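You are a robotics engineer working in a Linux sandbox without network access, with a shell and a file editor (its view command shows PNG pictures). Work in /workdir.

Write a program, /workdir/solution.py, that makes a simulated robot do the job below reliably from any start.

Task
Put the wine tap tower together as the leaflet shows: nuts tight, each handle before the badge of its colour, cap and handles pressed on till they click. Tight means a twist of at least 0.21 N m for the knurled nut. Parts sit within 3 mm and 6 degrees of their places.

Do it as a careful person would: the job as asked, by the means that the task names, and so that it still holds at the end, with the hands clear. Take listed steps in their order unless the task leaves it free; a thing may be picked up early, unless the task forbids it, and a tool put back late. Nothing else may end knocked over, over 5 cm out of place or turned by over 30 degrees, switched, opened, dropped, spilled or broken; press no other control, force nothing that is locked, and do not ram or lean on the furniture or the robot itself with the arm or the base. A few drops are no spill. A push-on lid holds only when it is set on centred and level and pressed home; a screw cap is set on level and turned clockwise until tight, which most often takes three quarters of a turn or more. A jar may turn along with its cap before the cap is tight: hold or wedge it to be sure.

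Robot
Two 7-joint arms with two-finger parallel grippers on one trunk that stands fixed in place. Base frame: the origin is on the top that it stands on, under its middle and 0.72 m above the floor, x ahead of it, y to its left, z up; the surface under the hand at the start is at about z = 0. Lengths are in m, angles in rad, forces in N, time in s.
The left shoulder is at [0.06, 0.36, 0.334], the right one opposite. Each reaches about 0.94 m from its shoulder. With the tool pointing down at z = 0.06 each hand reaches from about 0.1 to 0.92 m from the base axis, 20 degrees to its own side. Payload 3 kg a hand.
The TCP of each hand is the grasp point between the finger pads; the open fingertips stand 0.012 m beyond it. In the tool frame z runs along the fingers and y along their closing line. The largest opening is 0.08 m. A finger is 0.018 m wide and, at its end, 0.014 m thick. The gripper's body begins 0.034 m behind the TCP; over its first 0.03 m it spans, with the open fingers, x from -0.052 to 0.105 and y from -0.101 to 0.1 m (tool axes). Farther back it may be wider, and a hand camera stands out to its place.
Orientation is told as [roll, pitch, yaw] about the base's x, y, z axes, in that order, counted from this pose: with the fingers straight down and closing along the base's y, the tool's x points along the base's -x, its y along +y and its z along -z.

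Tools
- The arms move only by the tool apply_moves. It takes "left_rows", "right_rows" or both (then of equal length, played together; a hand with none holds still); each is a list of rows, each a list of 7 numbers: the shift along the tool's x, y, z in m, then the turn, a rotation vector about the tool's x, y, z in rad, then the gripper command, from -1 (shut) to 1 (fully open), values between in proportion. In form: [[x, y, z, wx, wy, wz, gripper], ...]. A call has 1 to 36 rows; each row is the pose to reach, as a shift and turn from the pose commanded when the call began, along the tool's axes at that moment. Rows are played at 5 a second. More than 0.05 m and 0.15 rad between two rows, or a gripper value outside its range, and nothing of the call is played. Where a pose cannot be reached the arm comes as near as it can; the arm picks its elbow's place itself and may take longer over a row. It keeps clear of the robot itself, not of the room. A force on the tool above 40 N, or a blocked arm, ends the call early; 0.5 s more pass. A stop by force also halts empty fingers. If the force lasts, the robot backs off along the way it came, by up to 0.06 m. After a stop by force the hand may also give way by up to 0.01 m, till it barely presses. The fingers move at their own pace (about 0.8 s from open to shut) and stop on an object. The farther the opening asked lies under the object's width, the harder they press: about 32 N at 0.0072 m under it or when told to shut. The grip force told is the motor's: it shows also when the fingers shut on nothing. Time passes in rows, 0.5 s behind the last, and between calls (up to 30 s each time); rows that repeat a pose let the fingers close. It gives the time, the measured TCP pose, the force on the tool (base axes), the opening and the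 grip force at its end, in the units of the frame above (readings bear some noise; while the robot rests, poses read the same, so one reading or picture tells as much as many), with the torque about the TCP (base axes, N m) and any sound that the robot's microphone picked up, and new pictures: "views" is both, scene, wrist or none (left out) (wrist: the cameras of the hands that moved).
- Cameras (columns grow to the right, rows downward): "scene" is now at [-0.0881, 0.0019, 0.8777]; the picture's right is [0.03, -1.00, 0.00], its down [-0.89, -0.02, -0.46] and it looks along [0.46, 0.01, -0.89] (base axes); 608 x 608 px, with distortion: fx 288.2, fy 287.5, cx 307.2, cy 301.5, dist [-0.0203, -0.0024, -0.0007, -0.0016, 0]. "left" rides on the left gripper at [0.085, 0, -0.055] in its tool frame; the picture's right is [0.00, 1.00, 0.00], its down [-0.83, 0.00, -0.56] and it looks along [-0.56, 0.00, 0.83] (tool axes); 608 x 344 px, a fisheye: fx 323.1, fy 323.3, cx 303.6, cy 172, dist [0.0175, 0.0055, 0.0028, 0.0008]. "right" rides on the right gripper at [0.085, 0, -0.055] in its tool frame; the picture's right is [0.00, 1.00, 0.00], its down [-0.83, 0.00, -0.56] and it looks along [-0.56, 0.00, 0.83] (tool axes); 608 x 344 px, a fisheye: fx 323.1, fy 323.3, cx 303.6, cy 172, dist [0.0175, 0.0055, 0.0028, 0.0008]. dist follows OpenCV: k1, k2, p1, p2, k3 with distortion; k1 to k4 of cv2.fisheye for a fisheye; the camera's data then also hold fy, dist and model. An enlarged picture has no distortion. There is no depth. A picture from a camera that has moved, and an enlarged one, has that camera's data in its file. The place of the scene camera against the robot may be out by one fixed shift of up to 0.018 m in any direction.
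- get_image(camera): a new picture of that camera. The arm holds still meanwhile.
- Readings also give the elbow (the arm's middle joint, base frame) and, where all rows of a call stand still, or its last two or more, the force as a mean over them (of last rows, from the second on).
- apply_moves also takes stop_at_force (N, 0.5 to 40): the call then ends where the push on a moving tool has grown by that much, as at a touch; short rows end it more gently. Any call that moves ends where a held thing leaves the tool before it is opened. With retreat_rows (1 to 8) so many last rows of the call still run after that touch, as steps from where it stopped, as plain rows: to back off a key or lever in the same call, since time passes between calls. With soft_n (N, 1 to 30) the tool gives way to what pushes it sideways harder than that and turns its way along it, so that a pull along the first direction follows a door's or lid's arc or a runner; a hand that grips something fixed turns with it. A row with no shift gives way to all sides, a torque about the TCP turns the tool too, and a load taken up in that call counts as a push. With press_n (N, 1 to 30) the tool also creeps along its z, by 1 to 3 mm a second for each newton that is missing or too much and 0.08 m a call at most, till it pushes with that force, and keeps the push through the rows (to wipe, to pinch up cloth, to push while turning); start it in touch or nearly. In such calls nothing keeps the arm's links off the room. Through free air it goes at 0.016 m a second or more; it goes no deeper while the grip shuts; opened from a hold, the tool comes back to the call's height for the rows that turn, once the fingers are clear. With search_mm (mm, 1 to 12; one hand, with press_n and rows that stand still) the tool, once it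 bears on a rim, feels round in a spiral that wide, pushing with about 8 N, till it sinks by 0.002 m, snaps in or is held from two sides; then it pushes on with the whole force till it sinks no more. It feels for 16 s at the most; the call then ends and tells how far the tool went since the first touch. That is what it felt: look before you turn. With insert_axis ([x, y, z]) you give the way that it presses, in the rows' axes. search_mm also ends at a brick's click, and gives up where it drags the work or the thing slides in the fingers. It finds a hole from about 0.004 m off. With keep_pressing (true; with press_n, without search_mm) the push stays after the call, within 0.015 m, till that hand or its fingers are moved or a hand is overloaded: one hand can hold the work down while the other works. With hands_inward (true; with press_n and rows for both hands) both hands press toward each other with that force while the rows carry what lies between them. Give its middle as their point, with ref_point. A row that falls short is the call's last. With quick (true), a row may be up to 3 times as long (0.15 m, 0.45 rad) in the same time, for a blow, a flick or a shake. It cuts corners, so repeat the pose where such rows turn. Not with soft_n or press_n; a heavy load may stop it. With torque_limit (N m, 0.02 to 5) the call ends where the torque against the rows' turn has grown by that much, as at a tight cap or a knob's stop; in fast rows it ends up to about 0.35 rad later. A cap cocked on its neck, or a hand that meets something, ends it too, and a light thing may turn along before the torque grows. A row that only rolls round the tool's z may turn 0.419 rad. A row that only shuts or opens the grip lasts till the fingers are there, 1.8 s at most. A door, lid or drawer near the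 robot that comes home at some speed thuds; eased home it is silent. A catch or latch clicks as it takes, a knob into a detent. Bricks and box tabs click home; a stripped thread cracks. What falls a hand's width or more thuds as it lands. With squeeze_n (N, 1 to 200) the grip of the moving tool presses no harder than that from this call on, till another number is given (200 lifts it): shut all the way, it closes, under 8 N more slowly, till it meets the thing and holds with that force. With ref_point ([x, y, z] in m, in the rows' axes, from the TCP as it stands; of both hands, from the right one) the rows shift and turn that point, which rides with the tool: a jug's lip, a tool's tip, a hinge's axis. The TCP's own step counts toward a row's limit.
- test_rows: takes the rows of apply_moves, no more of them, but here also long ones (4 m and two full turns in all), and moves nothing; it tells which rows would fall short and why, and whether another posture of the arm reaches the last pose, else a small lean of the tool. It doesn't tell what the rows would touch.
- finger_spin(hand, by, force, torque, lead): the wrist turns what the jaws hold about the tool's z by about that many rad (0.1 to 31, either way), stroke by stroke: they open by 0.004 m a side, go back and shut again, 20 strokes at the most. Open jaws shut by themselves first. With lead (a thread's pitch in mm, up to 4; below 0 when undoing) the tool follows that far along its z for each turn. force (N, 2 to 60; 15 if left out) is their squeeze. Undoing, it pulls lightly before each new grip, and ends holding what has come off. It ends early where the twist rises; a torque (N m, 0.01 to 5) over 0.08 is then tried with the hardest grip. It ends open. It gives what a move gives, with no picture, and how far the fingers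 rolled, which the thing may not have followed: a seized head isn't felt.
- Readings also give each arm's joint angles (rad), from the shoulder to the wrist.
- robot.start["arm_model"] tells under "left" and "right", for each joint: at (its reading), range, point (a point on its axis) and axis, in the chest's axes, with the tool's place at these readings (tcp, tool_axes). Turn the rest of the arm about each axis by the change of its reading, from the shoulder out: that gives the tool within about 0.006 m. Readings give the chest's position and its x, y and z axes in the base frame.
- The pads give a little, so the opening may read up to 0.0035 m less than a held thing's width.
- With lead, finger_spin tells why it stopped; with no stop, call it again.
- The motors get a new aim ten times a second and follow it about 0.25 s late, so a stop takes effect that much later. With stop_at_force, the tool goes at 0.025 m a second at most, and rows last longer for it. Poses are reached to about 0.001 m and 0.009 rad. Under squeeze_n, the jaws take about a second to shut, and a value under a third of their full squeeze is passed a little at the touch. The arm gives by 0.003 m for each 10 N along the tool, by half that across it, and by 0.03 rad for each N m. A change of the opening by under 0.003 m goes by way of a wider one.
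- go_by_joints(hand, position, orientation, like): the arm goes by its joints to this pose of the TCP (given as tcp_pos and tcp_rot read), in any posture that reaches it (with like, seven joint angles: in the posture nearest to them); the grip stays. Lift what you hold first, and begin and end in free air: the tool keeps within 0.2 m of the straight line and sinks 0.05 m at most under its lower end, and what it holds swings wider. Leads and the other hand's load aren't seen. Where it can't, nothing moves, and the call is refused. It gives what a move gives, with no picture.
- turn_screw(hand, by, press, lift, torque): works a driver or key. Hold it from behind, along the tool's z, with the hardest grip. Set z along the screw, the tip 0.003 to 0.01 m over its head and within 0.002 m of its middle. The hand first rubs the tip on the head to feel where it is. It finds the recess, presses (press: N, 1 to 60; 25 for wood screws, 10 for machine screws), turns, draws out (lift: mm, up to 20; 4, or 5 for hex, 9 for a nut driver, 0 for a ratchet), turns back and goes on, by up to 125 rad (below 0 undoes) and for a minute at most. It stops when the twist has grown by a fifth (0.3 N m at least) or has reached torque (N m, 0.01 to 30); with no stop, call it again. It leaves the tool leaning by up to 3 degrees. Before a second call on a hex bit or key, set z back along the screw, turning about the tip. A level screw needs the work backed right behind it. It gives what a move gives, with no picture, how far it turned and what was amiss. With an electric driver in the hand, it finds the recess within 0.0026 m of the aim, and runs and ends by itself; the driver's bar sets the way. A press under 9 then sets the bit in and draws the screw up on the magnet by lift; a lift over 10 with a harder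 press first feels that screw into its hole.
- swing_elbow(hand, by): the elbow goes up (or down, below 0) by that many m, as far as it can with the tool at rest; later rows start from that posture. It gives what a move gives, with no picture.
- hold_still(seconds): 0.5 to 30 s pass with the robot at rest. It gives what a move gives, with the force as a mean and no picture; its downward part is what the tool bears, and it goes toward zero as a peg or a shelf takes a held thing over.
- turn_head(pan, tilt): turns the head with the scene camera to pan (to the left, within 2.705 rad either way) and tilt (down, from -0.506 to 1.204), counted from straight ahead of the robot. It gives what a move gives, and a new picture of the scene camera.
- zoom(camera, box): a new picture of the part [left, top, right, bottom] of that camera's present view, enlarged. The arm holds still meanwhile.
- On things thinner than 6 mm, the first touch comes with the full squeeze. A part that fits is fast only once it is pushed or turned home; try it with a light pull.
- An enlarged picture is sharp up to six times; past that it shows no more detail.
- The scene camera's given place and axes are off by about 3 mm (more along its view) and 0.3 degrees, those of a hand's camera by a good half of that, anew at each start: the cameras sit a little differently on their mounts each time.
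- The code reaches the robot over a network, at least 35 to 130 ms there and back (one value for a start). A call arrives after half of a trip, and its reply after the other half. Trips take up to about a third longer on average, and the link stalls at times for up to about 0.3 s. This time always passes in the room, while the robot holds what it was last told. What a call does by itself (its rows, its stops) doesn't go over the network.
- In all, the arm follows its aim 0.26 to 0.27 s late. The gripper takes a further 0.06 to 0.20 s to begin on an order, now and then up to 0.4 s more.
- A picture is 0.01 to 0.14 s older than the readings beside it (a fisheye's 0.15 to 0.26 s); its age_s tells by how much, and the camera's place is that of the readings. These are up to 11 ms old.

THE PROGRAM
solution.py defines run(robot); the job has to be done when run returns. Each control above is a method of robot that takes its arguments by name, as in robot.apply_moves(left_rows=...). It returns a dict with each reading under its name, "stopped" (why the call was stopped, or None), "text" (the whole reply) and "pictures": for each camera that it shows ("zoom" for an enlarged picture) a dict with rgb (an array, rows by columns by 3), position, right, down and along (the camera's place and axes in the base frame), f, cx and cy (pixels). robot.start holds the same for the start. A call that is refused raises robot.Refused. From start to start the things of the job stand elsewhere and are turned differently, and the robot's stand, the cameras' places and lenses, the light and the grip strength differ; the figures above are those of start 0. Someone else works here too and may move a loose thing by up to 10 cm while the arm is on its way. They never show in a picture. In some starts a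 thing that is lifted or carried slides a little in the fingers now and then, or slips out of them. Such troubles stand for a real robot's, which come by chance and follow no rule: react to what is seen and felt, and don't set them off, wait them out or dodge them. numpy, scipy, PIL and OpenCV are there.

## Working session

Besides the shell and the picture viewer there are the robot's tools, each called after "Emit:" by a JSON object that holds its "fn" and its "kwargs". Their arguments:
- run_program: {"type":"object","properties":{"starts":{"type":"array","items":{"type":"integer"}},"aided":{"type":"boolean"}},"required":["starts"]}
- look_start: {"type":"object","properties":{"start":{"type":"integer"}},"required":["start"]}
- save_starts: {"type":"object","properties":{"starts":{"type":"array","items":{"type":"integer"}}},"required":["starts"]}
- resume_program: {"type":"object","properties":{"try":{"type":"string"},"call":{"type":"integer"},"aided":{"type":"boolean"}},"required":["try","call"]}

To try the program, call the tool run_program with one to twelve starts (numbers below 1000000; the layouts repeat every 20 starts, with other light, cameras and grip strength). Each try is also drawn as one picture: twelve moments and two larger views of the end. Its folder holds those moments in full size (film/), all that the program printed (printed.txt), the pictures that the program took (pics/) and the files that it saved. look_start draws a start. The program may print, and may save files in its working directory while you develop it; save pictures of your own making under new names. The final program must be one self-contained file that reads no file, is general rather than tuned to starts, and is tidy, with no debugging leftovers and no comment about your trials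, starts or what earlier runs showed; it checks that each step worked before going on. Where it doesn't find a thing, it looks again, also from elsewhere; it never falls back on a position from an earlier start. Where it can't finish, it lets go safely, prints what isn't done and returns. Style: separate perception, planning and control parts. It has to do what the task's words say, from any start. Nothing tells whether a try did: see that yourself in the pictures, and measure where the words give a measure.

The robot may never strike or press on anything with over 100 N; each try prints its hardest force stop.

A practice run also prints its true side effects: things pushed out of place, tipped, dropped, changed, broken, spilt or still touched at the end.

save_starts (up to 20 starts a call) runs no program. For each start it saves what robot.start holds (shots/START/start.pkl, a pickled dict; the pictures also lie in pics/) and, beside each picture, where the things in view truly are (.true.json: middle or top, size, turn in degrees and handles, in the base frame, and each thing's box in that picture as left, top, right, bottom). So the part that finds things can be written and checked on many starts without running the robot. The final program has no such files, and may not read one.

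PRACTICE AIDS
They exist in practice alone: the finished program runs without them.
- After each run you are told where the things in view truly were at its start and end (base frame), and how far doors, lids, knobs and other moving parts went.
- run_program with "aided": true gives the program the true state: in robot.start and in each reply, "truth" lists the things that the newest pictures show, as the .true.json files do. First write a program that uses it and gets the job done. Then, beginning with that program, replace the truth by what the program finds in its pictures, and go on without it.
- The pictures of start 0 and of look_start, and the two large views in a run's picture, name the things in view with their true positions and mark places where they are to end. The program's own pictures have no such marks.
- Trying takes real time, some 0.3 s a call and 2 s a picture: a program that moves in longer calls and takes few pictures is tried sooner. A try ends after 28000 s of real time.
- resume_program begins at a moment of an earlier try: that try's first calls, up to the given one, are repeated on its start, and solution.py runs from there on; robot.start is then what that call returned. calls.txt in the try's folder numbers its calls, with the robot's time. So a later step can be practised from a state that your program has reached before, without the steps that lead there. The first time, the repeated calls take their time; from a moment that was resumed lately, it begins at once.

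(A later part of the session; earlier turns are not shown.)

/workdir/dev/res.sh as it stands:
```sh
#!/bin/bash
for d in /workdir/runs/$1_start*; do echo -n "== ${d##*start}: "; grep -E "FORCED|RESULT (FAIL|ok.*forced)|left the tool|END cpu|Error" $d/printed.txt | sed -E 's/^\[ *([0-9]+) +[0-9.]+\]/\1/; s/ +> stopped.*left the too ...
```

Emit:
{"fn": "run_program", "kwargs": {"starts": [72,73,74,75,76,77,78,79,81,83,84,86], "aided": true}}

```text
start 72: the program ran to its end; ended at 2139 s after 1427 calls; force stops 0; side effects: none; picture: runs/038_start72/film.png
truly, at the start (base frame, m): brass lever middle [0.344, 0.448, 0.038], turned -90.0 degrees; nylon washer middle [0.3, 0.409, 0.012], turned -81.0 degrees; brass lever middle [0.344, 0.396, 0.038], turned -90.0 degrees; nylon washer middle [0.264, 0.396, 0.02], turned -90.0 degrees; brass lever middle [0.344, 0.344, 0.038], turned -90.0 degrees; nylon washer middle [0.307, 0.303, 0.012], turned -108.0 degrees; brass lever middle [0.344, 0.292, 0.038], turned -90.0 degrees; nylon washer middle [0.312, 0.351, 0.012], turned -90.0 degrees; knurled nut middle [0.274, -0.183, 0.019], turned -92.0 degrees; green handle middle [0.324, -0.296, 0.048], turned -90.0 degrees; knurled nut middle [0.254, -0.236, 0.019], turned -80.0 degrees; yellow handle middle [0.324, -0.192, 0.048], turned -90.0 degrees; knurled nut middle [0.249, -0.292, 0.019], turned -86.0 degrees; pink handle middle [0.324, -0.348, 0.048], turned -90.0 degrees; knurled nut middle [0.237, -0.348, 0.019], turned -82.0 degrees; red handle middle [0.324, -0.244, 0.048], turned -90.0 degrees
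truly, at the end (base frame, m): brass lever middle [0.334, 0.006, 0.212], turned -90.0 degrees; nylon washer middle [0.334, 0.006, 0.208], turned -93.0 degrees; brass lever middle [0.334, 0.094, 0.212], turned -87.0 degrees; nylon washer middle [0.334, 0.094, 0.208], turned 54.0 degrees; brass lever middle [0.334, 0.182, 0.212], turned -90.0 degrees; nylon washer middle [0.334, -0.082, 0.208], turned 178.0 degrees; brass lever middle [0.334, -0.082, 0.212], turned 170.0 degrees; nylon washer middle [0.334, 0.182, 0.208], turned -87.0 degrees; knurled nut middle [0.334, -0.082, 0.206], turned -115.0 degrees; green handle middle [0.334, 0.182, 0.261], turned -90.0 degrees; knurled nut middle [0.334, 0.182, 0.206], turned -90.0 degrees; yellow handle middle [0.334, 0.094, 0.261], turned -76.0 degrees; knurled nut middle [0.334, 0.094, 0.206], turned -123.0 degrees; pink handle middle [0.334, 0.006, 0.261], turned -90.0 degrees; knurled nut middle [0.334, 0.006, 0.206], turned 58.0 degrees; red handle middle [0.334, -0.082, 0.261], turned -89.0 degrees

start 73: the program ran to its end; ended at 1509 s after 1025 calls; force stops 0; side effects: none; picture: runs/038_start73/film.png
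truly, at the start (base frame, m): brass lever middle [0.344, 0.448, 0.038], turned -90.0 degrees; nylon washer middle [0.297, 0.445, 0.012], turned -95.0 degrees; brass lever middle [0.344, 0.396, 0.038], turned -90.0 degrees; nylon washer middle [0.279, 0.393, 0.016], turned -99.0 degrees; brass lever middle [0.344, 0.344, 0.038], turned -90.0 degrees; nylon washer middle [0.264, 0.344, 0.02], turned -90.0 degrees; brass lever middle [0.344, 0.292, 0.038], turned -90.0 degrees; nylon washer middle [0.303, 0.329, 0.012], turned -93.0 degrees; knurled nut middle [0.244, -0.192, 0.019], turned -90.0 degrees; green handle middle [0.324, -0.296, 0.048], turned -90.0 degrees; knurled nut middle [0.244, -0.244, 0.019], turned -90.0 degrees; yellow handle middle [0.324, -0.192, 0.048], turned -90.0 degrees; knurled nut middle [0.267, -0.296, 0.019], turned -96.0 degrees; pink handle middle [0.324, -0.348, 0.048], turned -90.0 degrees; knurled nut middle [0.276, -0.346, 0.019], turned -93.0 degrees; red handle middle [0.324, -0.244, 0.048], turned -90.0 degrees
truly, at the end (base frame, m): brass lever middle [0.334, 0.006, 0.212], turned -89.0 degrees; nylon washer middle [0.334, -0.082, 0.208], turned -94.0 degrees; brass lever middle [0.334, 0.094, 0.212], turned -89.0 degrees; nylon washer middle [0.334, 0.094, 0.208], turned -94.0 degrees; brass lever middle [0.334, 0.182, 0.212], turned -90.0 degrees; nylon washer middle [0.334, 0.182, 0.208], turned -159.0 degrees; brass lever middle [0.334, -0.082, 0.212], turned 26.0 degrees; nylon washer middle [0.334, 0.006, 0.208], turned -107.0 degrees; knurled nut middle [0.334, 0.182, 0.206], turned -100.0 degrees; green handle middle [0.334, 0.182, 0.261], turned -89.0 degrees; knurled nut middle [0.334, 0.094, 0.206], turned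 112.0 degrees; yellow handle middle [0.334, 0.094, 0.261], turned -147.0 degrees; knurled nut middle [0.334, 0.006, 0.206], turned -129.0 degrees; pink handle middle [0.334, 0.006, 0.261], turned -90.0 degrees; knurled nut middle [0.334, -0.082, 0.206], turned 12.0 degrees; red handle middle [0.334, -0.082, 0.261], turned -90.0 degrees

start 74: the program ran to its end; ended at 2861 s after 1607 calls; force stops 0; side effects: none; picture: runs/038_start74/film.png
truly, at the start (base frame, m): brass lever middle [0.344, 0.448, 0.038], turned -90.0 degrees; nylon washer middle [0.302, 0.442, 0.012], turned -83.0 degrees; brass lever middle [0.344, 0.396, 0.038], turned -90.0 degrees; nylon washer middle [0.306, 0.364, 0.012], turned -77.0 degrees; brass lever middle [0.344, 0.344, 0.038], turned -90.0 degrees; nylon washer middle [0.264, 0.344, 0.02], turned -90.0 degrees; brass lever middle [0.344, 0.292, 0.038], turned -90.0 degrees; nylon washer middle [0.287, 0.296, 0.012], turned -79.0 degrees; knurled nut middle [0.278, -0.194, 0.019], turned -94.0 degrees; green handle middle [0.324, -0.296, 0.048], turned -90.0 degrees; knurled nut middle [0.258, -0.244, 0.019], turned -96.0 degrees; yellow handle middle [0.324, -0.192, 0.048], turned -90.0 degrees; knurled nut middle [0.244, -0.296, 0.019], turned -90.0 degrees; pink handle middle [0.324, -0.348, 0.048], turned -90.0 degrees; knurled nut middle [0.271, -0.345, 0.019], turned -87.0 degrees; red handle middle [0.324, -0.244, 0.048], turned -90.0 degrees
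truly, at the end (base frame, m): brass lever middle [0.334, 0.006, 0.212], turned -88.0 degrees; nylon washer middle [0.334, 0.005, 0.208], turned -81.0 degrees; brass lever middle [0.334, 0.093, 0.212], turned -89.0 degrees; nylon washer middle [0.334, 0.094, 0.208], turned -145.0 degrees; brass lever middle [0.334, 0.182, 0.212], turned -90.0 degrees; nylon washer middle [0.334, 0.183, 0.208], turned -159.0 degrees; brass lever middle [0.334, -0.082, 0.212], turned -91.0 degrees; nylon washer middle [0.334, -0.083, 0.208], turned -160.0 degrees; knurled nut middle [0.334, 0.094, 0.206], turned 18.0 degrees; green handle middle [0.334, 0.182, 0.261], turned -31.0 degrees; knurled nut middle [0.334, 0.006, 0.206], turned -121.0 degrees; yellow handle middle [0.334, 0.093, 0.261], turned -159.0 degrees; knurled nut middle [0.334, 0.182, 0.206], turned -99.0 degrees; pink handle middle [0.334, 0.006, 0.261], turned -89.0 degrees; knurled nut middle [0.334, -0.082, 0.206], turned -156.0 degrees; red handle middle [0.334, -0.082, 0.261], turned -90.0 degrees

start 75: the program ran to its end; ended at 2029 s after 1078 calls; force stops 0; side effects: none; picture: runs/038_start75/film.png
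truly, at the start (base frame, m): brass lever middle [0.344, 0.448, 0.038], turned -90.0 degrees; nylon washer middle [0.307, 0.372, 0.012], turned -92.0 degrees; brass lever middle [0.344, 0.396, 0.038], turned -90.0 degrees; nylon washer middle [0.302, 0.412, 0.012], turned -101.0 degrees; brass lever middle [0.344, 0.344, 0.038], turned -90.0 degrees; nylon washer middle [0.299, 0.302, 0.012], turned -89.0 degrees; brass lever middle [0.344, 0.292, 0.038], turned -90.0 degrees; nylon washer middle [0.264, 0.292, 0.02], turned -90.0 degrees; knurled nut middle [0.264, -0.189, 0.019], turned -83.0 degrees; green handle middle [0.324, -0.296, 0.048], turned -90.0 degrees; knurled nut middle [0.25, -0.239, 0.019], turned -84.0 degrees; yellow handle middle [0.324, -0.192, 0.048], turned -90.0 degrees; knurled nut middle [0.247, -0.295, 0.019], turned -86.0 degrees; pink handle middle [0.324, -0.348, 0.048], turned -90.0 degrees; knurled nut middle [0.257, -0.345, 0.019], turned -95.0 degrees; red handle middle [0.324, -0.244, 0.048], turned -90.0 degrees
truly, at the end (base frame, m): brass lever middle [0.334, 0.094, 0.212], turned -89.0 degrees; nylon washer middle [0.307, 0.372, 0.012], turned -92.0 degrees; brass lever middle [0.398, 0.131, 0.195], turned 45.0 degrees; nylon washer middle [0.334, 0.006, 0.208], turned -155.0 degrees; brass lever middle [0.334, 0.182, 0.212], turned -91.0 degrees; nylon washer middle [0.333, 0.094, 0.208], turned -176.0 degrees; brass lever middle [0.334, 0.006, 0.212], turned -71.0 degrees; nylon washer middle [0.334, 0.182, 0.208], turned -59.0 degrees; knurled nut middle [0.334, 0.006, 0.206], turned 19.0 degrees; green handle middle [0.334, 0.182, 0.261], turned -90.0 degrees; knurled nut middle [0.334, 0.182, 0.206], turned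 -98.0 degrees; yellow handle middle [0.334, 0.094, 0.261], turned -136.0 degrees; knurled nut middle [0.334, 0.094, 0.206], turned -97.0 degrees; pink handle middle [0.334, 0.006, 0.261], turned -90.0 degrees; knurled nut middle [0.257, -0.345, 0.019], turned -95.0 degrees; red handle middle [0.324, -0.244, 0.048], turned -90.0 degrees

start 76: the program ran to its end; ended at 2013 s after 970 calls; force stops 0; side effects: none; picture: runs/038_start76/film.png
truly, at the start (base frame, m): brass lever middle [0.344, 0.448, 0.038], turned -90.0 degrees; nylon washer middle [0.3, 0.436, 0.012], turned -105.0 degrees; brass lever middle [0.344, 0.396, 0.038], turned -90.0 degrees; nylon washer middle [0.308, 0.383, 0.012], turned -96.0 degrees; brass lever middle [0.344, 0.344, 0.038], turned -90.0 degrees; nylon washer middle [0.264, 0.344, 0.02], turned -90.0 degrees; brass lever middle [0.344, 0.292, 0.038], turned -90.0 degrees; nylon washer middle [0.278, 0.296, 0.016], turned -74.0 degrees; knurled nut middle [0.24, -0.186, 0.019], turned -77.0 degrees; green handle middle [0.324, -0.296, 0.048], turned -90.0 degrees; knurled nut middle [0.241, -0.245, 0.019], turned -94.0 degrees; yellow handle middle [0.324, -0.192, 0.048], turned -90.0 degrees; knurled nut middle [0.244, -0.296, 0.019], turned -90.0 degrees; pink handle middle [0.324, -0.348, 0.048], turned -90.0 degrees; knurled nut middle [0.27, -0.358, 0.019], turned -87.0 degrees; red handle middle [0.324, -0.244, 0.048], turned -90.0 degrees
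truly, at the end (base frame, m): brass lever middle [0.367, 0.447, 0.022], turned -102.0 degrees; nylon washer middle [0.3, 0.436, 0.012], turned -105.0 degrees; brass lever middle [0.334, 0.094, 0.212], turned -81.0 degrees; nylon washer middle [0.334, 0.094, 0.208], turned -85.0 degrees; brass lever middle [0.334, 0.182, 0.212], turned -89.0 degrees; brass lever middle [0.334, 0.006, 0.212], turned -49.0 degrees; nylon washer middle [0.334, 0.006, 0.208], turned -77.0 degrees; green handle middle [0.324, -0.296, 0.048], turned -90.0 degrees; knurled nut middle [0.334, 0.182, 0.206], turned -103.0 degrees; yellow handle middle [0.324, -0.192, 0.048], turned -90.0 degrees; knurled nut middle [0.163, -0.339, 0.016], turned 123.0 degrees; pink handle middle [0.324, -0.348, 0.048], turned -90.0 degrees; knurled nut middle [0.27, -0.358, 0.019], turned -87.0 degrees; red handle middle [0.324, -0.244, 0.048], turned -90.0 degrees; tower cap middle [0.434, 0.05, 0.243], turned -90.0 degrees

start 77: the program ran to its end; ended at 2213 s after 1097 calls; force stops 0; side effects: none; picture: runs/038_start77/film.png
truly, at the start (base frame, m): brass lever middle [0.344, 0.448, 0.038], turned -90.0 degrees; nylon washer middle [0.308, 0.381, 0.012], turned -75.0 degrees; brass lever middle [0.344, 0.396, 0.038], turned -90.0 degrees; nylon washer middle [0.264, 0.396, 0.02], turned -90.0 degrees; brass lever middle [0.344, 0.344, 0.038], turned -90.0 degrees; nylon washer middle [0.303, 0.301, 0.012], turned -73.0 degrees; brass lever middle [0.344, 0.292, 0.038], turned -90.0 degrees; nylon washer middle [0.264, 0.292, 0.02], turned -90.0 degrees; knurled nut middle [0.234, -0.194, 0.019], turned -91.0 degrees; green handle middle [0.324, -0.296, 0.048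], turned -90.0 degrees; knurled nut middle [0.234, -0.244, 0.019], turned -92.0 degrees; yellow handle middle [0.324, -0.192, 0.048], turned -90.0 degrees; knurled nut middle [0.259, -0.293, 0.019], turned -88.0 degrees; pink handle middle [0.324, -0.348, 0.048], turned -90.0 degrees; knurled nut middle [0.249, -0.356, 0.019], turned -75.0 degrees; red handle middle [0.324, -0.244, 0.048], turned -90.0 degrees
truly, at the end (base frame, m): brass lever middle [0.334, -0.082, 0.212], turned -115.0 degrees; nylon washer middle [0.335, 0.095, 0.208], turned -76.0 degrees; brass lever middle [0.334, 0.094, 0.212], turned -101.0 degrees; nylon washer middle [0.335, 0.182, 0.208], turned -112.0 degrees; brass lever middle [0.334, 0.182, 0.212], turned -90.0 degrees; nylon washer middle [0.334, 0.005, 0.208], turned -96.0 degrees; brass lever middle [0.334, 0.006, 0.212], turned -68.0 degrees; nylon washer middle [0.334, -0.083, 0.208], turned -170.0 degrees; knurled nut middle [0.388, -0.014, 0.016], turned 177.0 degrees; green handle middle [0.324, -0.296, 0.048], turned -90.0 degrees; knurled nut middle [0.334, 0.182, 0.206], turned -101.0 degrees; yellow handle middle [0.54, -0.281, 0.04], turned -173.0 degrees; knurled nut middle [0.334, 0.006, 0.206], turned -122.0 degrees; pink handle middle [0.324, -0.348, 0.048], turned -90.0 degrees; knurled nut middle [0.334, 0.094, 0.206], turned -118.0 degrees; red handle middle [0.324, -0.244, 0.048], turned -90.0 degrees

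start 78: the program ran to its end; ended at 2251 s after 1455 calls; force stops 0; side effects: none; picture: runs/038_start78/film.png
truly, at the start (base frame, m): brass lever middle [0.344, 0.448, 0.038], turned -90.0 degrees; nylon washer middle [0.3, 0.416, 0.012], turned -81.0 degrees; brass lever middle [0.344, 0.396, 0.038], turned -90.0 degrees; nylon washer middle [0.3, 0.363, 0.012], turned -92.0 degrees; brass lever middle [0.344, 0.344, 0.038], turned -90.0 degrees; nylon washer middle [0.264, 0.344, 0.02], turned -90.0 degrees; brass lever middle [0.344, 0.292, 0.038], turned -90.0 degrees; nylon washer middle [0.308, 0.304, 0.012], turned -76.0 degrees; knurled nut middle [0.242, -0.189, 0.019], turned -87.0 degrees; green handle middle [0.324, -0.296, 0.048], turned -90.0 degrees; knurled nut middle [0.268, -0.241, 0.019], turned -88.0 degrees; yellow handle middle [0.324, -0.192, 0.048], turned -90.0 degrees; knurled nut middle [0.244, -0.296, 0.019], turned -90.0 degrees; pink handle middle [0.324, -0.348, 0.048], turned -90.0 degrees; knurled nut middle [0.27, -0.355, 0.019], turned -66.0 degrees; red handle middle [0.324, -0.244, 0.048], turned -90.0 degrees
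truly, at the end (base frame, m): brass lever middle [0.334, 0.006, 0.212], turned -91.0 degrees; nylon washer middle [0.334, 0.006, 0.208], turned -93.0 degrees; brass lever middle [0.333, 0.094, 0.212], turned -101.0 degrees; nylon washer middle [0.333, 0.095, 0.208], turned -161.0 degrees; brass lever middle [0.334, 0.182, 0.212], turned -90.0 degrees; nylon washer middle [0.334, 0.182, 0.208], turned -159.0 degrees; brass lever middle [0.334, -0.082, 0.212], turned -66.0 degrees; nylon washer middle [0.334, -0.082, 0.208], turned -77.0 degrees; knurled nut middle [0.334, 0.182, 0.206], turned -98.0 degrees; green handle middle [0.334, 0.182, 0.261], turned -90.0 degrees; knurled nut middle [0.334, 0.006, 0.206], turned -145.0 degrees; yellow handle middle [0.333, 0.094, 0.261], turned -147.0 degrees; knurled nut middle [0.334, 0.094, 0.206], turned -15.0 degrees; pink handle middle [0.334, 0.006, 0.261], turned -90.0 degrees; knurled nut middle [0.334, -0.082, 0.206], turned -84.0 degrees; red handle middle [0.334, -0.082, 0.261], turned -90.0 degrees

start 79: the program ran to its end; ended at 2412 s after 1369 calls; force stops 0; side effects: none; picture: runs/038_start79/film.png
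truly, at the start (base frame, m): brass lever middle [0.344, 0.448, 0.038], turned -90.0 degrees; nylon washer middle [0.294, 0.447, 0.012], turned -95.0 degrees; brass lever middle [0.344, 0.396, 0.038], turned -90.0 degrees; nylon washer middle [0.277, 0.402, 0.016], turned -59.0 degrees; brass lever middle [0.344, 0.344, 0.038], turned -90.0 degrees; nylon washer middle [0.3, 0.298, 0.012], turned -100.0 degrees; brass lever middle [0.344, 0.292, 0.038], turned -90.0 degrees; nylon washer middle [0.264, 0.292, 0.02], turned -90.0 degrees; knurled nut middle [0.275, -0.189, 0.019], turned -104.0 degrees; green handle middle [0.324, -0.296, 0.048], turned -90.0 degrees; knurled nut middle [0.254, -0.24, 0.019], turned -91.0 degrees; yellow handle middle [0.324, -0.192, 0.048], turned -90.0 degrees; knurled nut middle [0.239, -0.299, 0.019], turned -88.0 degrees; pink handle middle [0.324, -0.348, 0.048], turned -90.0 degrees; knurled nut middle [0.244, -0.348, 0.019], turned -90.0 degrees; red handle middle [0.324, -0.244, 0.048], turned -90.0 degrees
truly, at the end (base frame, m): brass lever middle [0.334, 0.006, 0.212], turned -79.0 degrees; nylon washer middle [0.334, -0.082, 0.208], turned -108.0 degrees; brass lever middle [0.334, 0.094, 0.212], turned -91.0 degrees; nylon washer middle [0.334, 0.094, 0.208], turned 177.0 degrees; brass lever middle [0.334, 0.182, 0.212], turned -90.0 degrees; nylon washer middle [0.334, 0.006, 0.208], turned -53.0 degrees; brass lever middle [0.334, -0.082, 0.212], turned -93.0 degrees; nylon washer middle [0.334, 0.183, 0.208], turned -55.0 degrees; knurled nut middle [0.334, 0.094, 0.206], turned -171.0 degrees; green handle middle [0.324, -0.296, 0.048], turned -90.0 degrees; knurled nut middle [0.197, -0.111, 0.016], turned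 75.0 degrees; yellow handle middle [0.334, 0.094, 0.261], turned -123.0 degrees; knurled nut middle [0.334, -0.082, 0.206], turned -100.0 degrees; pink handle middle [0.334, 0.006, 0.261], turned -64.0 degrees; knurled nut middle [0.334, 0.006, 0.206], turned -124.0 degrees; red handle middle [0.334, -0.082, 0.261], turned -90.0 degrees

start 81: the program ran to its end; ended at 2030 s after 1304 calls; force stops 0; side effects: none; picture: runs/038_start81/film.png
truly, at the start (base frame, m): brass lever middle [0.344, 0.448, 0.038], turned -90.0 degrees; nylon washer middle [0.284, 0.447, 0.012], turned -85.0 degrees; brass lever middle [0.344, 0.396, 0.038], turned -90.0 degrees; nylon washer middle [0.301, 0.337, 0.012], turned -108.0 degrees; brass lever middle [0.344, 0.344, 0.038], turned -90.0 degrees; nylon washer middle [0.306, 0.297, 0.012], turned -76.0 degrees; brass lever middle [0.344, 0.292, 0.038], turned -90.0 degrees; nylon washer middle [0.264, 0.292, 0.02], turned -90.0 degrees; knurled nut middle [0.233, -0.186, 0.019], turned -89.0 degrees; green handle middle [0.324, -0.296, 0.048], turned -90.0 degrees; knurled nut middle [0.262, -0.241, 0.019], turned -92.0 degrees; yellow handle middle [0.324, -0.192, 0.048], turned -90.0 degrees; knurled nut middle [0.249, -0.296, 0.019], turned -85.0 degrees; pink handle middle [0.324, -0.348, 0.048], turned -90.0 degrees; knurled nut middle [0.259, -0.352, 0.019], turned -64.0 degrees; red handle middle [0.324, -0.244, 0.048], turned -90.0 degrees
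truly, at the end (base frame, m): brass lever middle [0.334, 0.006, 0.212], turned -89.0 degrees; nylon washer middle [0.334, 0.006, 0.208], turned -98.0 degrees; brass lever middle [0.334, 0.094, 0.212], turned -90.0 degrees; nylon washer middle [0.388, 0.103, 0.004], turned 112.0 degrees; brass lever middle [0.334, 0.182, 0.212], turned -90.0 degrees; nylon washer middle [0.334, -0.081, 0.208], turned -157.0 degrees; brass lever middle [0.334, -0.082, 0.212], turned -90.0 degrees; nylon washer middle [0.334, 0.182, 0.208], turned -55.0 degrees; knurled nut middle [0.334, 0.182, 0.206], turned -113.0 degrees; green handle middle [0.372, -0.208, 0.019], turned -75.0 degrees; knurled nut middle [0.334, 0.006, 0.206], turned -101.0 degrees; yellow handle middle [0.324, -0.191, 0.048], turned -90.0 degrees; knurled nut middle [0.334, -0.082, 0.206], turned -84.0 degrees; pink handle middle [0.408, -0.059, 0.011], turned -51.0 degrees; knurled nut middle [0.259, -0.352, 0.019], turned -64.0 degrees; red handle middle [0.334, -0.082, 0.261], turned -36.0 degrees

start 83: the program ran to its end; ended at 1912 s after 1001 calls; force stops 0; side effects: none; picture: runs/038_start83/film.png
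truly, at the start (base frame, m): brass lever middle [0.344, 0.448, 0.038], turned -90.0 degrees; nylon washer middle [0.302, 0.39, 0.012], turned -100.0 degrees; brass lever middle [0.344, 0.396, 0.038], turned -90.0 degrees; nylon washer middle [0.264, 0.396, 0.02], turned -90.0 degrees; brass lever middle [0.344, 0.344, 0.038], turned -90.0 degrees; nylon washer middle [0.302, 0.334, 0.012], turned -96.0 degrees; brass lever middle [0.344, 0.292, 0.038], turned -90.0 degrees; nylon washer middle [0.264, 0.292, 0.02], turned -90.0 degrees; knurled nut middle [0.263, -0.187, 0.019], turned -95.0 degrees; green handle middle [0.324, -0.296, 0.048], turned -90.0 degrees; knurled nut middle [0.256, -0.243, 0.019], turned -90.0 degrees; yellow handle middle [0.324, -0.192, 0.048], turned -90.0 degrees; knurled nut middle [0.244, -0.296, 0.019], turned -90.0 degrees; pink handle middle [0.324, -0.348, 0.048], turned -90.0 degrees; knurled nut middle [0.26, -0.35, 0.019], turned -79.0 degrees; red handle middle [0.324, -0.244, 0.048], turned -90.0 degrees
truly, at the end (base frame, m): brass lever middle [0.334, 0.094, 0.212], turned -90.0 degrees; nylon washer middle [0.334, 0.094, 0.208], turned -169.0 degrees; brass lever middle [0.334, 0.006, 0.212], turned -91.0 degrees; nylon washer middle [0.334, 0.182, 0.208], turned -114.0 degrees; brass lever middle [0.334, 0.182, 0.212], turned -90.0 degrees; nylon washer middle [0.334, 0.006, 0.208], turned -108.0 degrees; brass lever middle [0.333, -0.082, 0.212], turned -101.0 degrees; nylon washer middle [0.333, -0.082, 0.208], turned 175.0 degrees; knurled nut middle [0.334, 0.094, 0.206], turned -106.0 degrees; green handle middle [0.334, 0.182, 0.261], turned -15.0 degrees; yellow handle middle [0.334, 0.094, 0.261],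 turned -89.0 degrees; knurled nut middle [0.334, 0.182, 0.206], turned 171.0 degrees; pink handle middle [0.334, 0.006, 0.261], turned -89.0 degrees; knurled nut middle [0.334, 0.006, 0.206], turned -100.0 degrees; red handle middle [0.324, -0.244, 0.048], turned -90.0 degrees; tower cap middle [0.434, 0.05, 0.243], turned -90.0 degrees

start 84: the program ran to its end; ended at 1518 s after 1002 calls; force stops 0; side effects: none; picture: runs/038_start84/film.png
truly, at the start (base frame, m): brass lever middle [0.344, 0.448, 0.038], turned -90.0 degrees; nylon washer middle [0.301, 0.404, 0.012], turned -80.0 degrees; brass lever middle [0.344, 0.396, 0.038], turned -90.0 degrees; nylon washer middle [0.264, 0.396, 0.02], turned -90.0 degrees; brass lever middle [0.344, 0.344, 0.038], turned -90.0 degrees; nylon washer middle [0.297, 0.355, 0.012], turned -83.0 degrees; brass lever middle [0.344, 0.292, 0.038], turned -90.0 degrees; nylon washer middle [0.298, 0.306, 0.012], turned -85.0 degrees; knurled nut middle [0.265, -0.19, 0.019], turned -83.0 degrees; green handle middle [0.324, -0.296, 0.048], turned -90.0 degrees; knurled nut middle [0.246, -0.244, 0.019], turned -87.0 degrees; yellow handle middle [0.324, -0.192, 0.048], turned -90.0 degrees; knurled nut middle [0.244, -0.296, 0.019], turned -90.0 degrees; pink handle middle [0.324, -0.348, 0.048], turned -90.0 degrees; knurled nut middle [0.235, -0.358, 0.019], turned -89.0 degrees; red handle middle [0.324, -0.244, 0.048], turned -90.0 degrees
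truly, at the end (base frame, m): brass lever middle [0.333, 0.006, 0.212], turned -85.0 degrees; nylon washer middle [0.334, 0.006, 0.208], turned -11.0 degrees; brass lever middle [0.334, 0.094, 0.212], turned -91.0 degrees; nylon washer middle [0.334, 0.183, 0.208], turned -112.0 degrees; brass lever middle [0.334, 0.182, 0.212], turned -87.0 degrees; nylon washer middle [0.335, 0.094, 0.208], turned -142.0 degrees; brass lever middle [0.334, -0.083, 0.212], turned -90.0 degrees; nylon washer middle [0.334, -0.082, 0.208], turned -155.0 degrees; knurled nut middle [0.334, -0.082, 0.206], turned 21.0 degrees; green handle middle [0.334, 0.182, 0.261], turned -90.0 degrees; knurled nut middle [0.334, 0.094, 0.206], turned -98.0 degrees; yellow handle middle [0.334, 0.094, 0.261], turned -147.0 degrees; knurled nut middle [0.334, 0.006, 0.206], turned -100.0 degrees; pink handle middle [0.333, 0.006, 0.261], turned -90.0 degrees; knurled nut middle [0.334, 0.182, 0.206], turned -133.0 degrees; red handle middle [0.334, -0.083, 0.261], turned -90.0 degrees

start 86: the program ran to its end; ended at 3050 s after 1735 calls; force stops 2, the hardest at 40 N; side effects: none; picture: runs/038_start86/film.png
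truly, at the start (base frame, m): brass lever middle [0.344, 0.448, 0.038], turned -90.0 degrees; nylon washer middle [0.292, 0.433, 0.012], turned -83.0 degrees; brass lever middle [0.344, 0.396, 0.038], turned -90.0 degrees; nylon washer middle [0.304, 0.39, 0.012], turned -97.0 degrees; brass lever middle [0.344, 0.344, 0.038], turned -90.0 degrees; nylon washer middle [0.293, 0.345, 0.012], turned -89.0 degrees; brass lever middle [0.344, 0.292, 0.038], turned -90.0 degrees; nylon washer middle [0.294, 0.305, 0.012], turned -94.0 degrees; knurled nut middle [0.257, -0.197, 0.019], turned -92.0 degrees; green handle middle [0.324, -0.296, 0.048], turned -90.0 degrees; knurled nut middle [0.266, -0.246, 0.019], turned -91.0 degrees; yellow handle middle [0.324, -0.192, 0.048], turned -90.0 degrees; knurled nut middle [0.25, -0.295, 0.019], turned -87.0 degrees; pink handle middle [0.324, -0.348, 0.048], turned -90.0 degrees; knurled nut middle [0.251, -0.351, 0.019], turned -105.0 degrees; red handle middle [0.324, -0.244, 0.048], turned -90.0 degrees
truly, at the end (base frame, m): brass lever middle [0.334, 0.006, 0.212], turned -67.0 degrees; nylon washer middle [0.212, 0.459, 0.01], turned -86.0 degrees; brass lever middle [0.334, 0.094, 0.212], turned -104.0 degrees; nylon washer middle [0.334, 0.182, 0.208], turned 165.0 degrees; brass lever middle [0.334, 0.182, 0.212], turned -91.0 degrees; nylon washer middle [0.333, -0.082, 0.208], turned -89.0 degrees; brass lever middle [0.334, -0.082, 0.212], turned -104.0 degrees; nylon washer middle [0.334, 0.094, 0.208], turned -139.0 degrees; knurled nut middle [0.334, 0.182, 0.206], turned -122.0 degrees; green handle middle [0.334, 0.182, 0.261], turned -90.0 degrees; knurled nut middle [0.266, -0.246, 0.019],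 turned -91.0 degrees; yellow handle middle [0.334, 0.094, 0.261], turned -96.0 degrees; knurled nut middle [0.334, -0.082, 0.206], turned -98.0 degrees; pink handle middle [0.324, -0.348, 0.048], turned -90.0 degrees; knurled nut middle [0.334, 0.094, 0.206], turned -148.0 degrees; red handle middle [0.334, -0.082, 0.261], turned -113.0 degrees
```

```bash
cd /workdir && bash dev/res.sh 038 2>&1 | head -200
```

```text
== 72: 158 F washer [0.26 0.4 0.33];240 ok washer 1 175;400 F lever [0.34 0.29 0.09];488 ok lever 4 196;715 F nut [ 0.24 -0.35 0.07];933 ok nut 3 440;948 F nut [ 0.27 -0.18 0.07];1125 ok nut 4 348;1179 F yellow [ 0.32 -0.19 0.11];1235 ok 2 101;1303 END cpu 343;
== 73: 329 F lever [0.4 0.24 0.35];426 ok lever 4 184;547 F nut [ 0.25 -0.24 0.07];653 ok nut 2 183;1019 END cpu 131;
== 74: 88 F cap [ 0.4 -0.25 0.08];162 ok cap 309;467 F washer [0.3 0.45 0.08];518 ok washer 3 89;577 F nut [ 0.26 -0.24 0.07];680 ok nut 2 177;700 F nut [ 0.27 -0.33 0.07];937 ok nut 3 449;1136 F green [0.39 0.04 0.35];1500 ok 1 644;1605 END cpu 1394;
== 75: 287 F lever [0.42 0.07 0.31];342 ok lever 2 135;479 FAIL lever 4 ('no lever is to be found');499 F washer [0.3 0.35 0.09];573 ok washer 2 153;728 F nut [ 0.32 -0.02 0.28];978 ok nut 3 511;1077 END cpu 616;
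== 76: 159 F washer [0.27 0.34 0.29];359 ok washer 1 416;386 F nut [ 0.22 -0.16 0.21];494 ok nut 1 200;545 F lever [0.34 0.45 0.09];591 ok lever 3 100;691 FAIL lever 4 ('no lever is to be found');790 F nut [ 0.24 -0.3 0.07];948 END cpu 1504;
== 77: 88 F cap [ 0.4 -0.28 0.08];129 ok cap 98;216 F nut [0.34 0.01 0.29];365 ok nut 1 301;413 F lever [0.34 0.45 0.09];450 ok lever 3 74;888 F yellow [ 0.32 -0.19 0.11];1094 END cpu 1548;
== 78: 91 F cap [ 0.4 -0.25 0.08];207 ok cap 240;289 F nut [ 0.24 -0.19 0.07];388 ok nut 1 180;474 F lever [ 0.34 -0.08 0.32];583 ok lever 4 198;721 F nut [ 0.25 -0.23 0.36];970 ok nut 2 444;1098 F nut [ 0.27 -0.35 0.07];1335 ok nut 4 421;1449 END cpu 340;
== 79: 104 F cap [ 0.4 -0.28 0.25];196 ok cap 231;276 F nut [ 0.34 -0.09 0.26];581 FAIL nut 1 ('the nut could not be put on');701 F washer [0.34 0.31 0.28];815 ok washer 2 266;1261 F pink [ 0.32 -0.35 0.29];1321 ok 3 116;1358 END cpu 803;
== 81: 386 F washer [0.34 0.32 0.26];446 FAIL washer 2 ('no hand can get at the washer');499 F washer [0.33 0.29 0.27];550 ok washer 4 100;775 F green [ 0.38 -0.2 0.33];1045 FAIL 1 ('the green could not be put on');1062 F pink [ 0.33 -0.34 0.29];1198 FAIL 3 ('no pink is to be found');1212 F red [ 0.32 -0.24 0.11];1299 ok 4 185;1300 END cpu 409;
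== 83: 186 F nut [ 0.36 -0.02 0.27];372 ok nut 1 343;543 F nut [ 0.32 -0.08 0.33];637 ok nut 2 180;850 FAIL nut 4 ('no nut is to be found');867 F green [ 0.32 -0.3 0.12];904 ok 1 87;919 F yellow [ 0.32 -0.19 0.11];965 ok 2 90;998 END cpu 832;
== 84: 123 F lever [0.37 0.38 0.17];225 ok lever 1 197;352 F lever [0.37 0.41 0.21];395 ok lever 2 88;999 END cpu 136;
== 86: 160 F washer [0.24 0.48 0.06];204 ok washer 1 95;338 F lever [0.34 0.45 0.09];453 ok lever 3 461;474 F lever [0.36 0.35 0.23];521 ok lever 4 108;1035 FAIL washer 3 ('the washer could not be put on');1311 F yellow [ 0.32 -0.19 0.11];1360 ok 2 93;1378 F red [ 0.32 -0.24 0.29];1611 ok 4 474;1612 END cpu 945;
```

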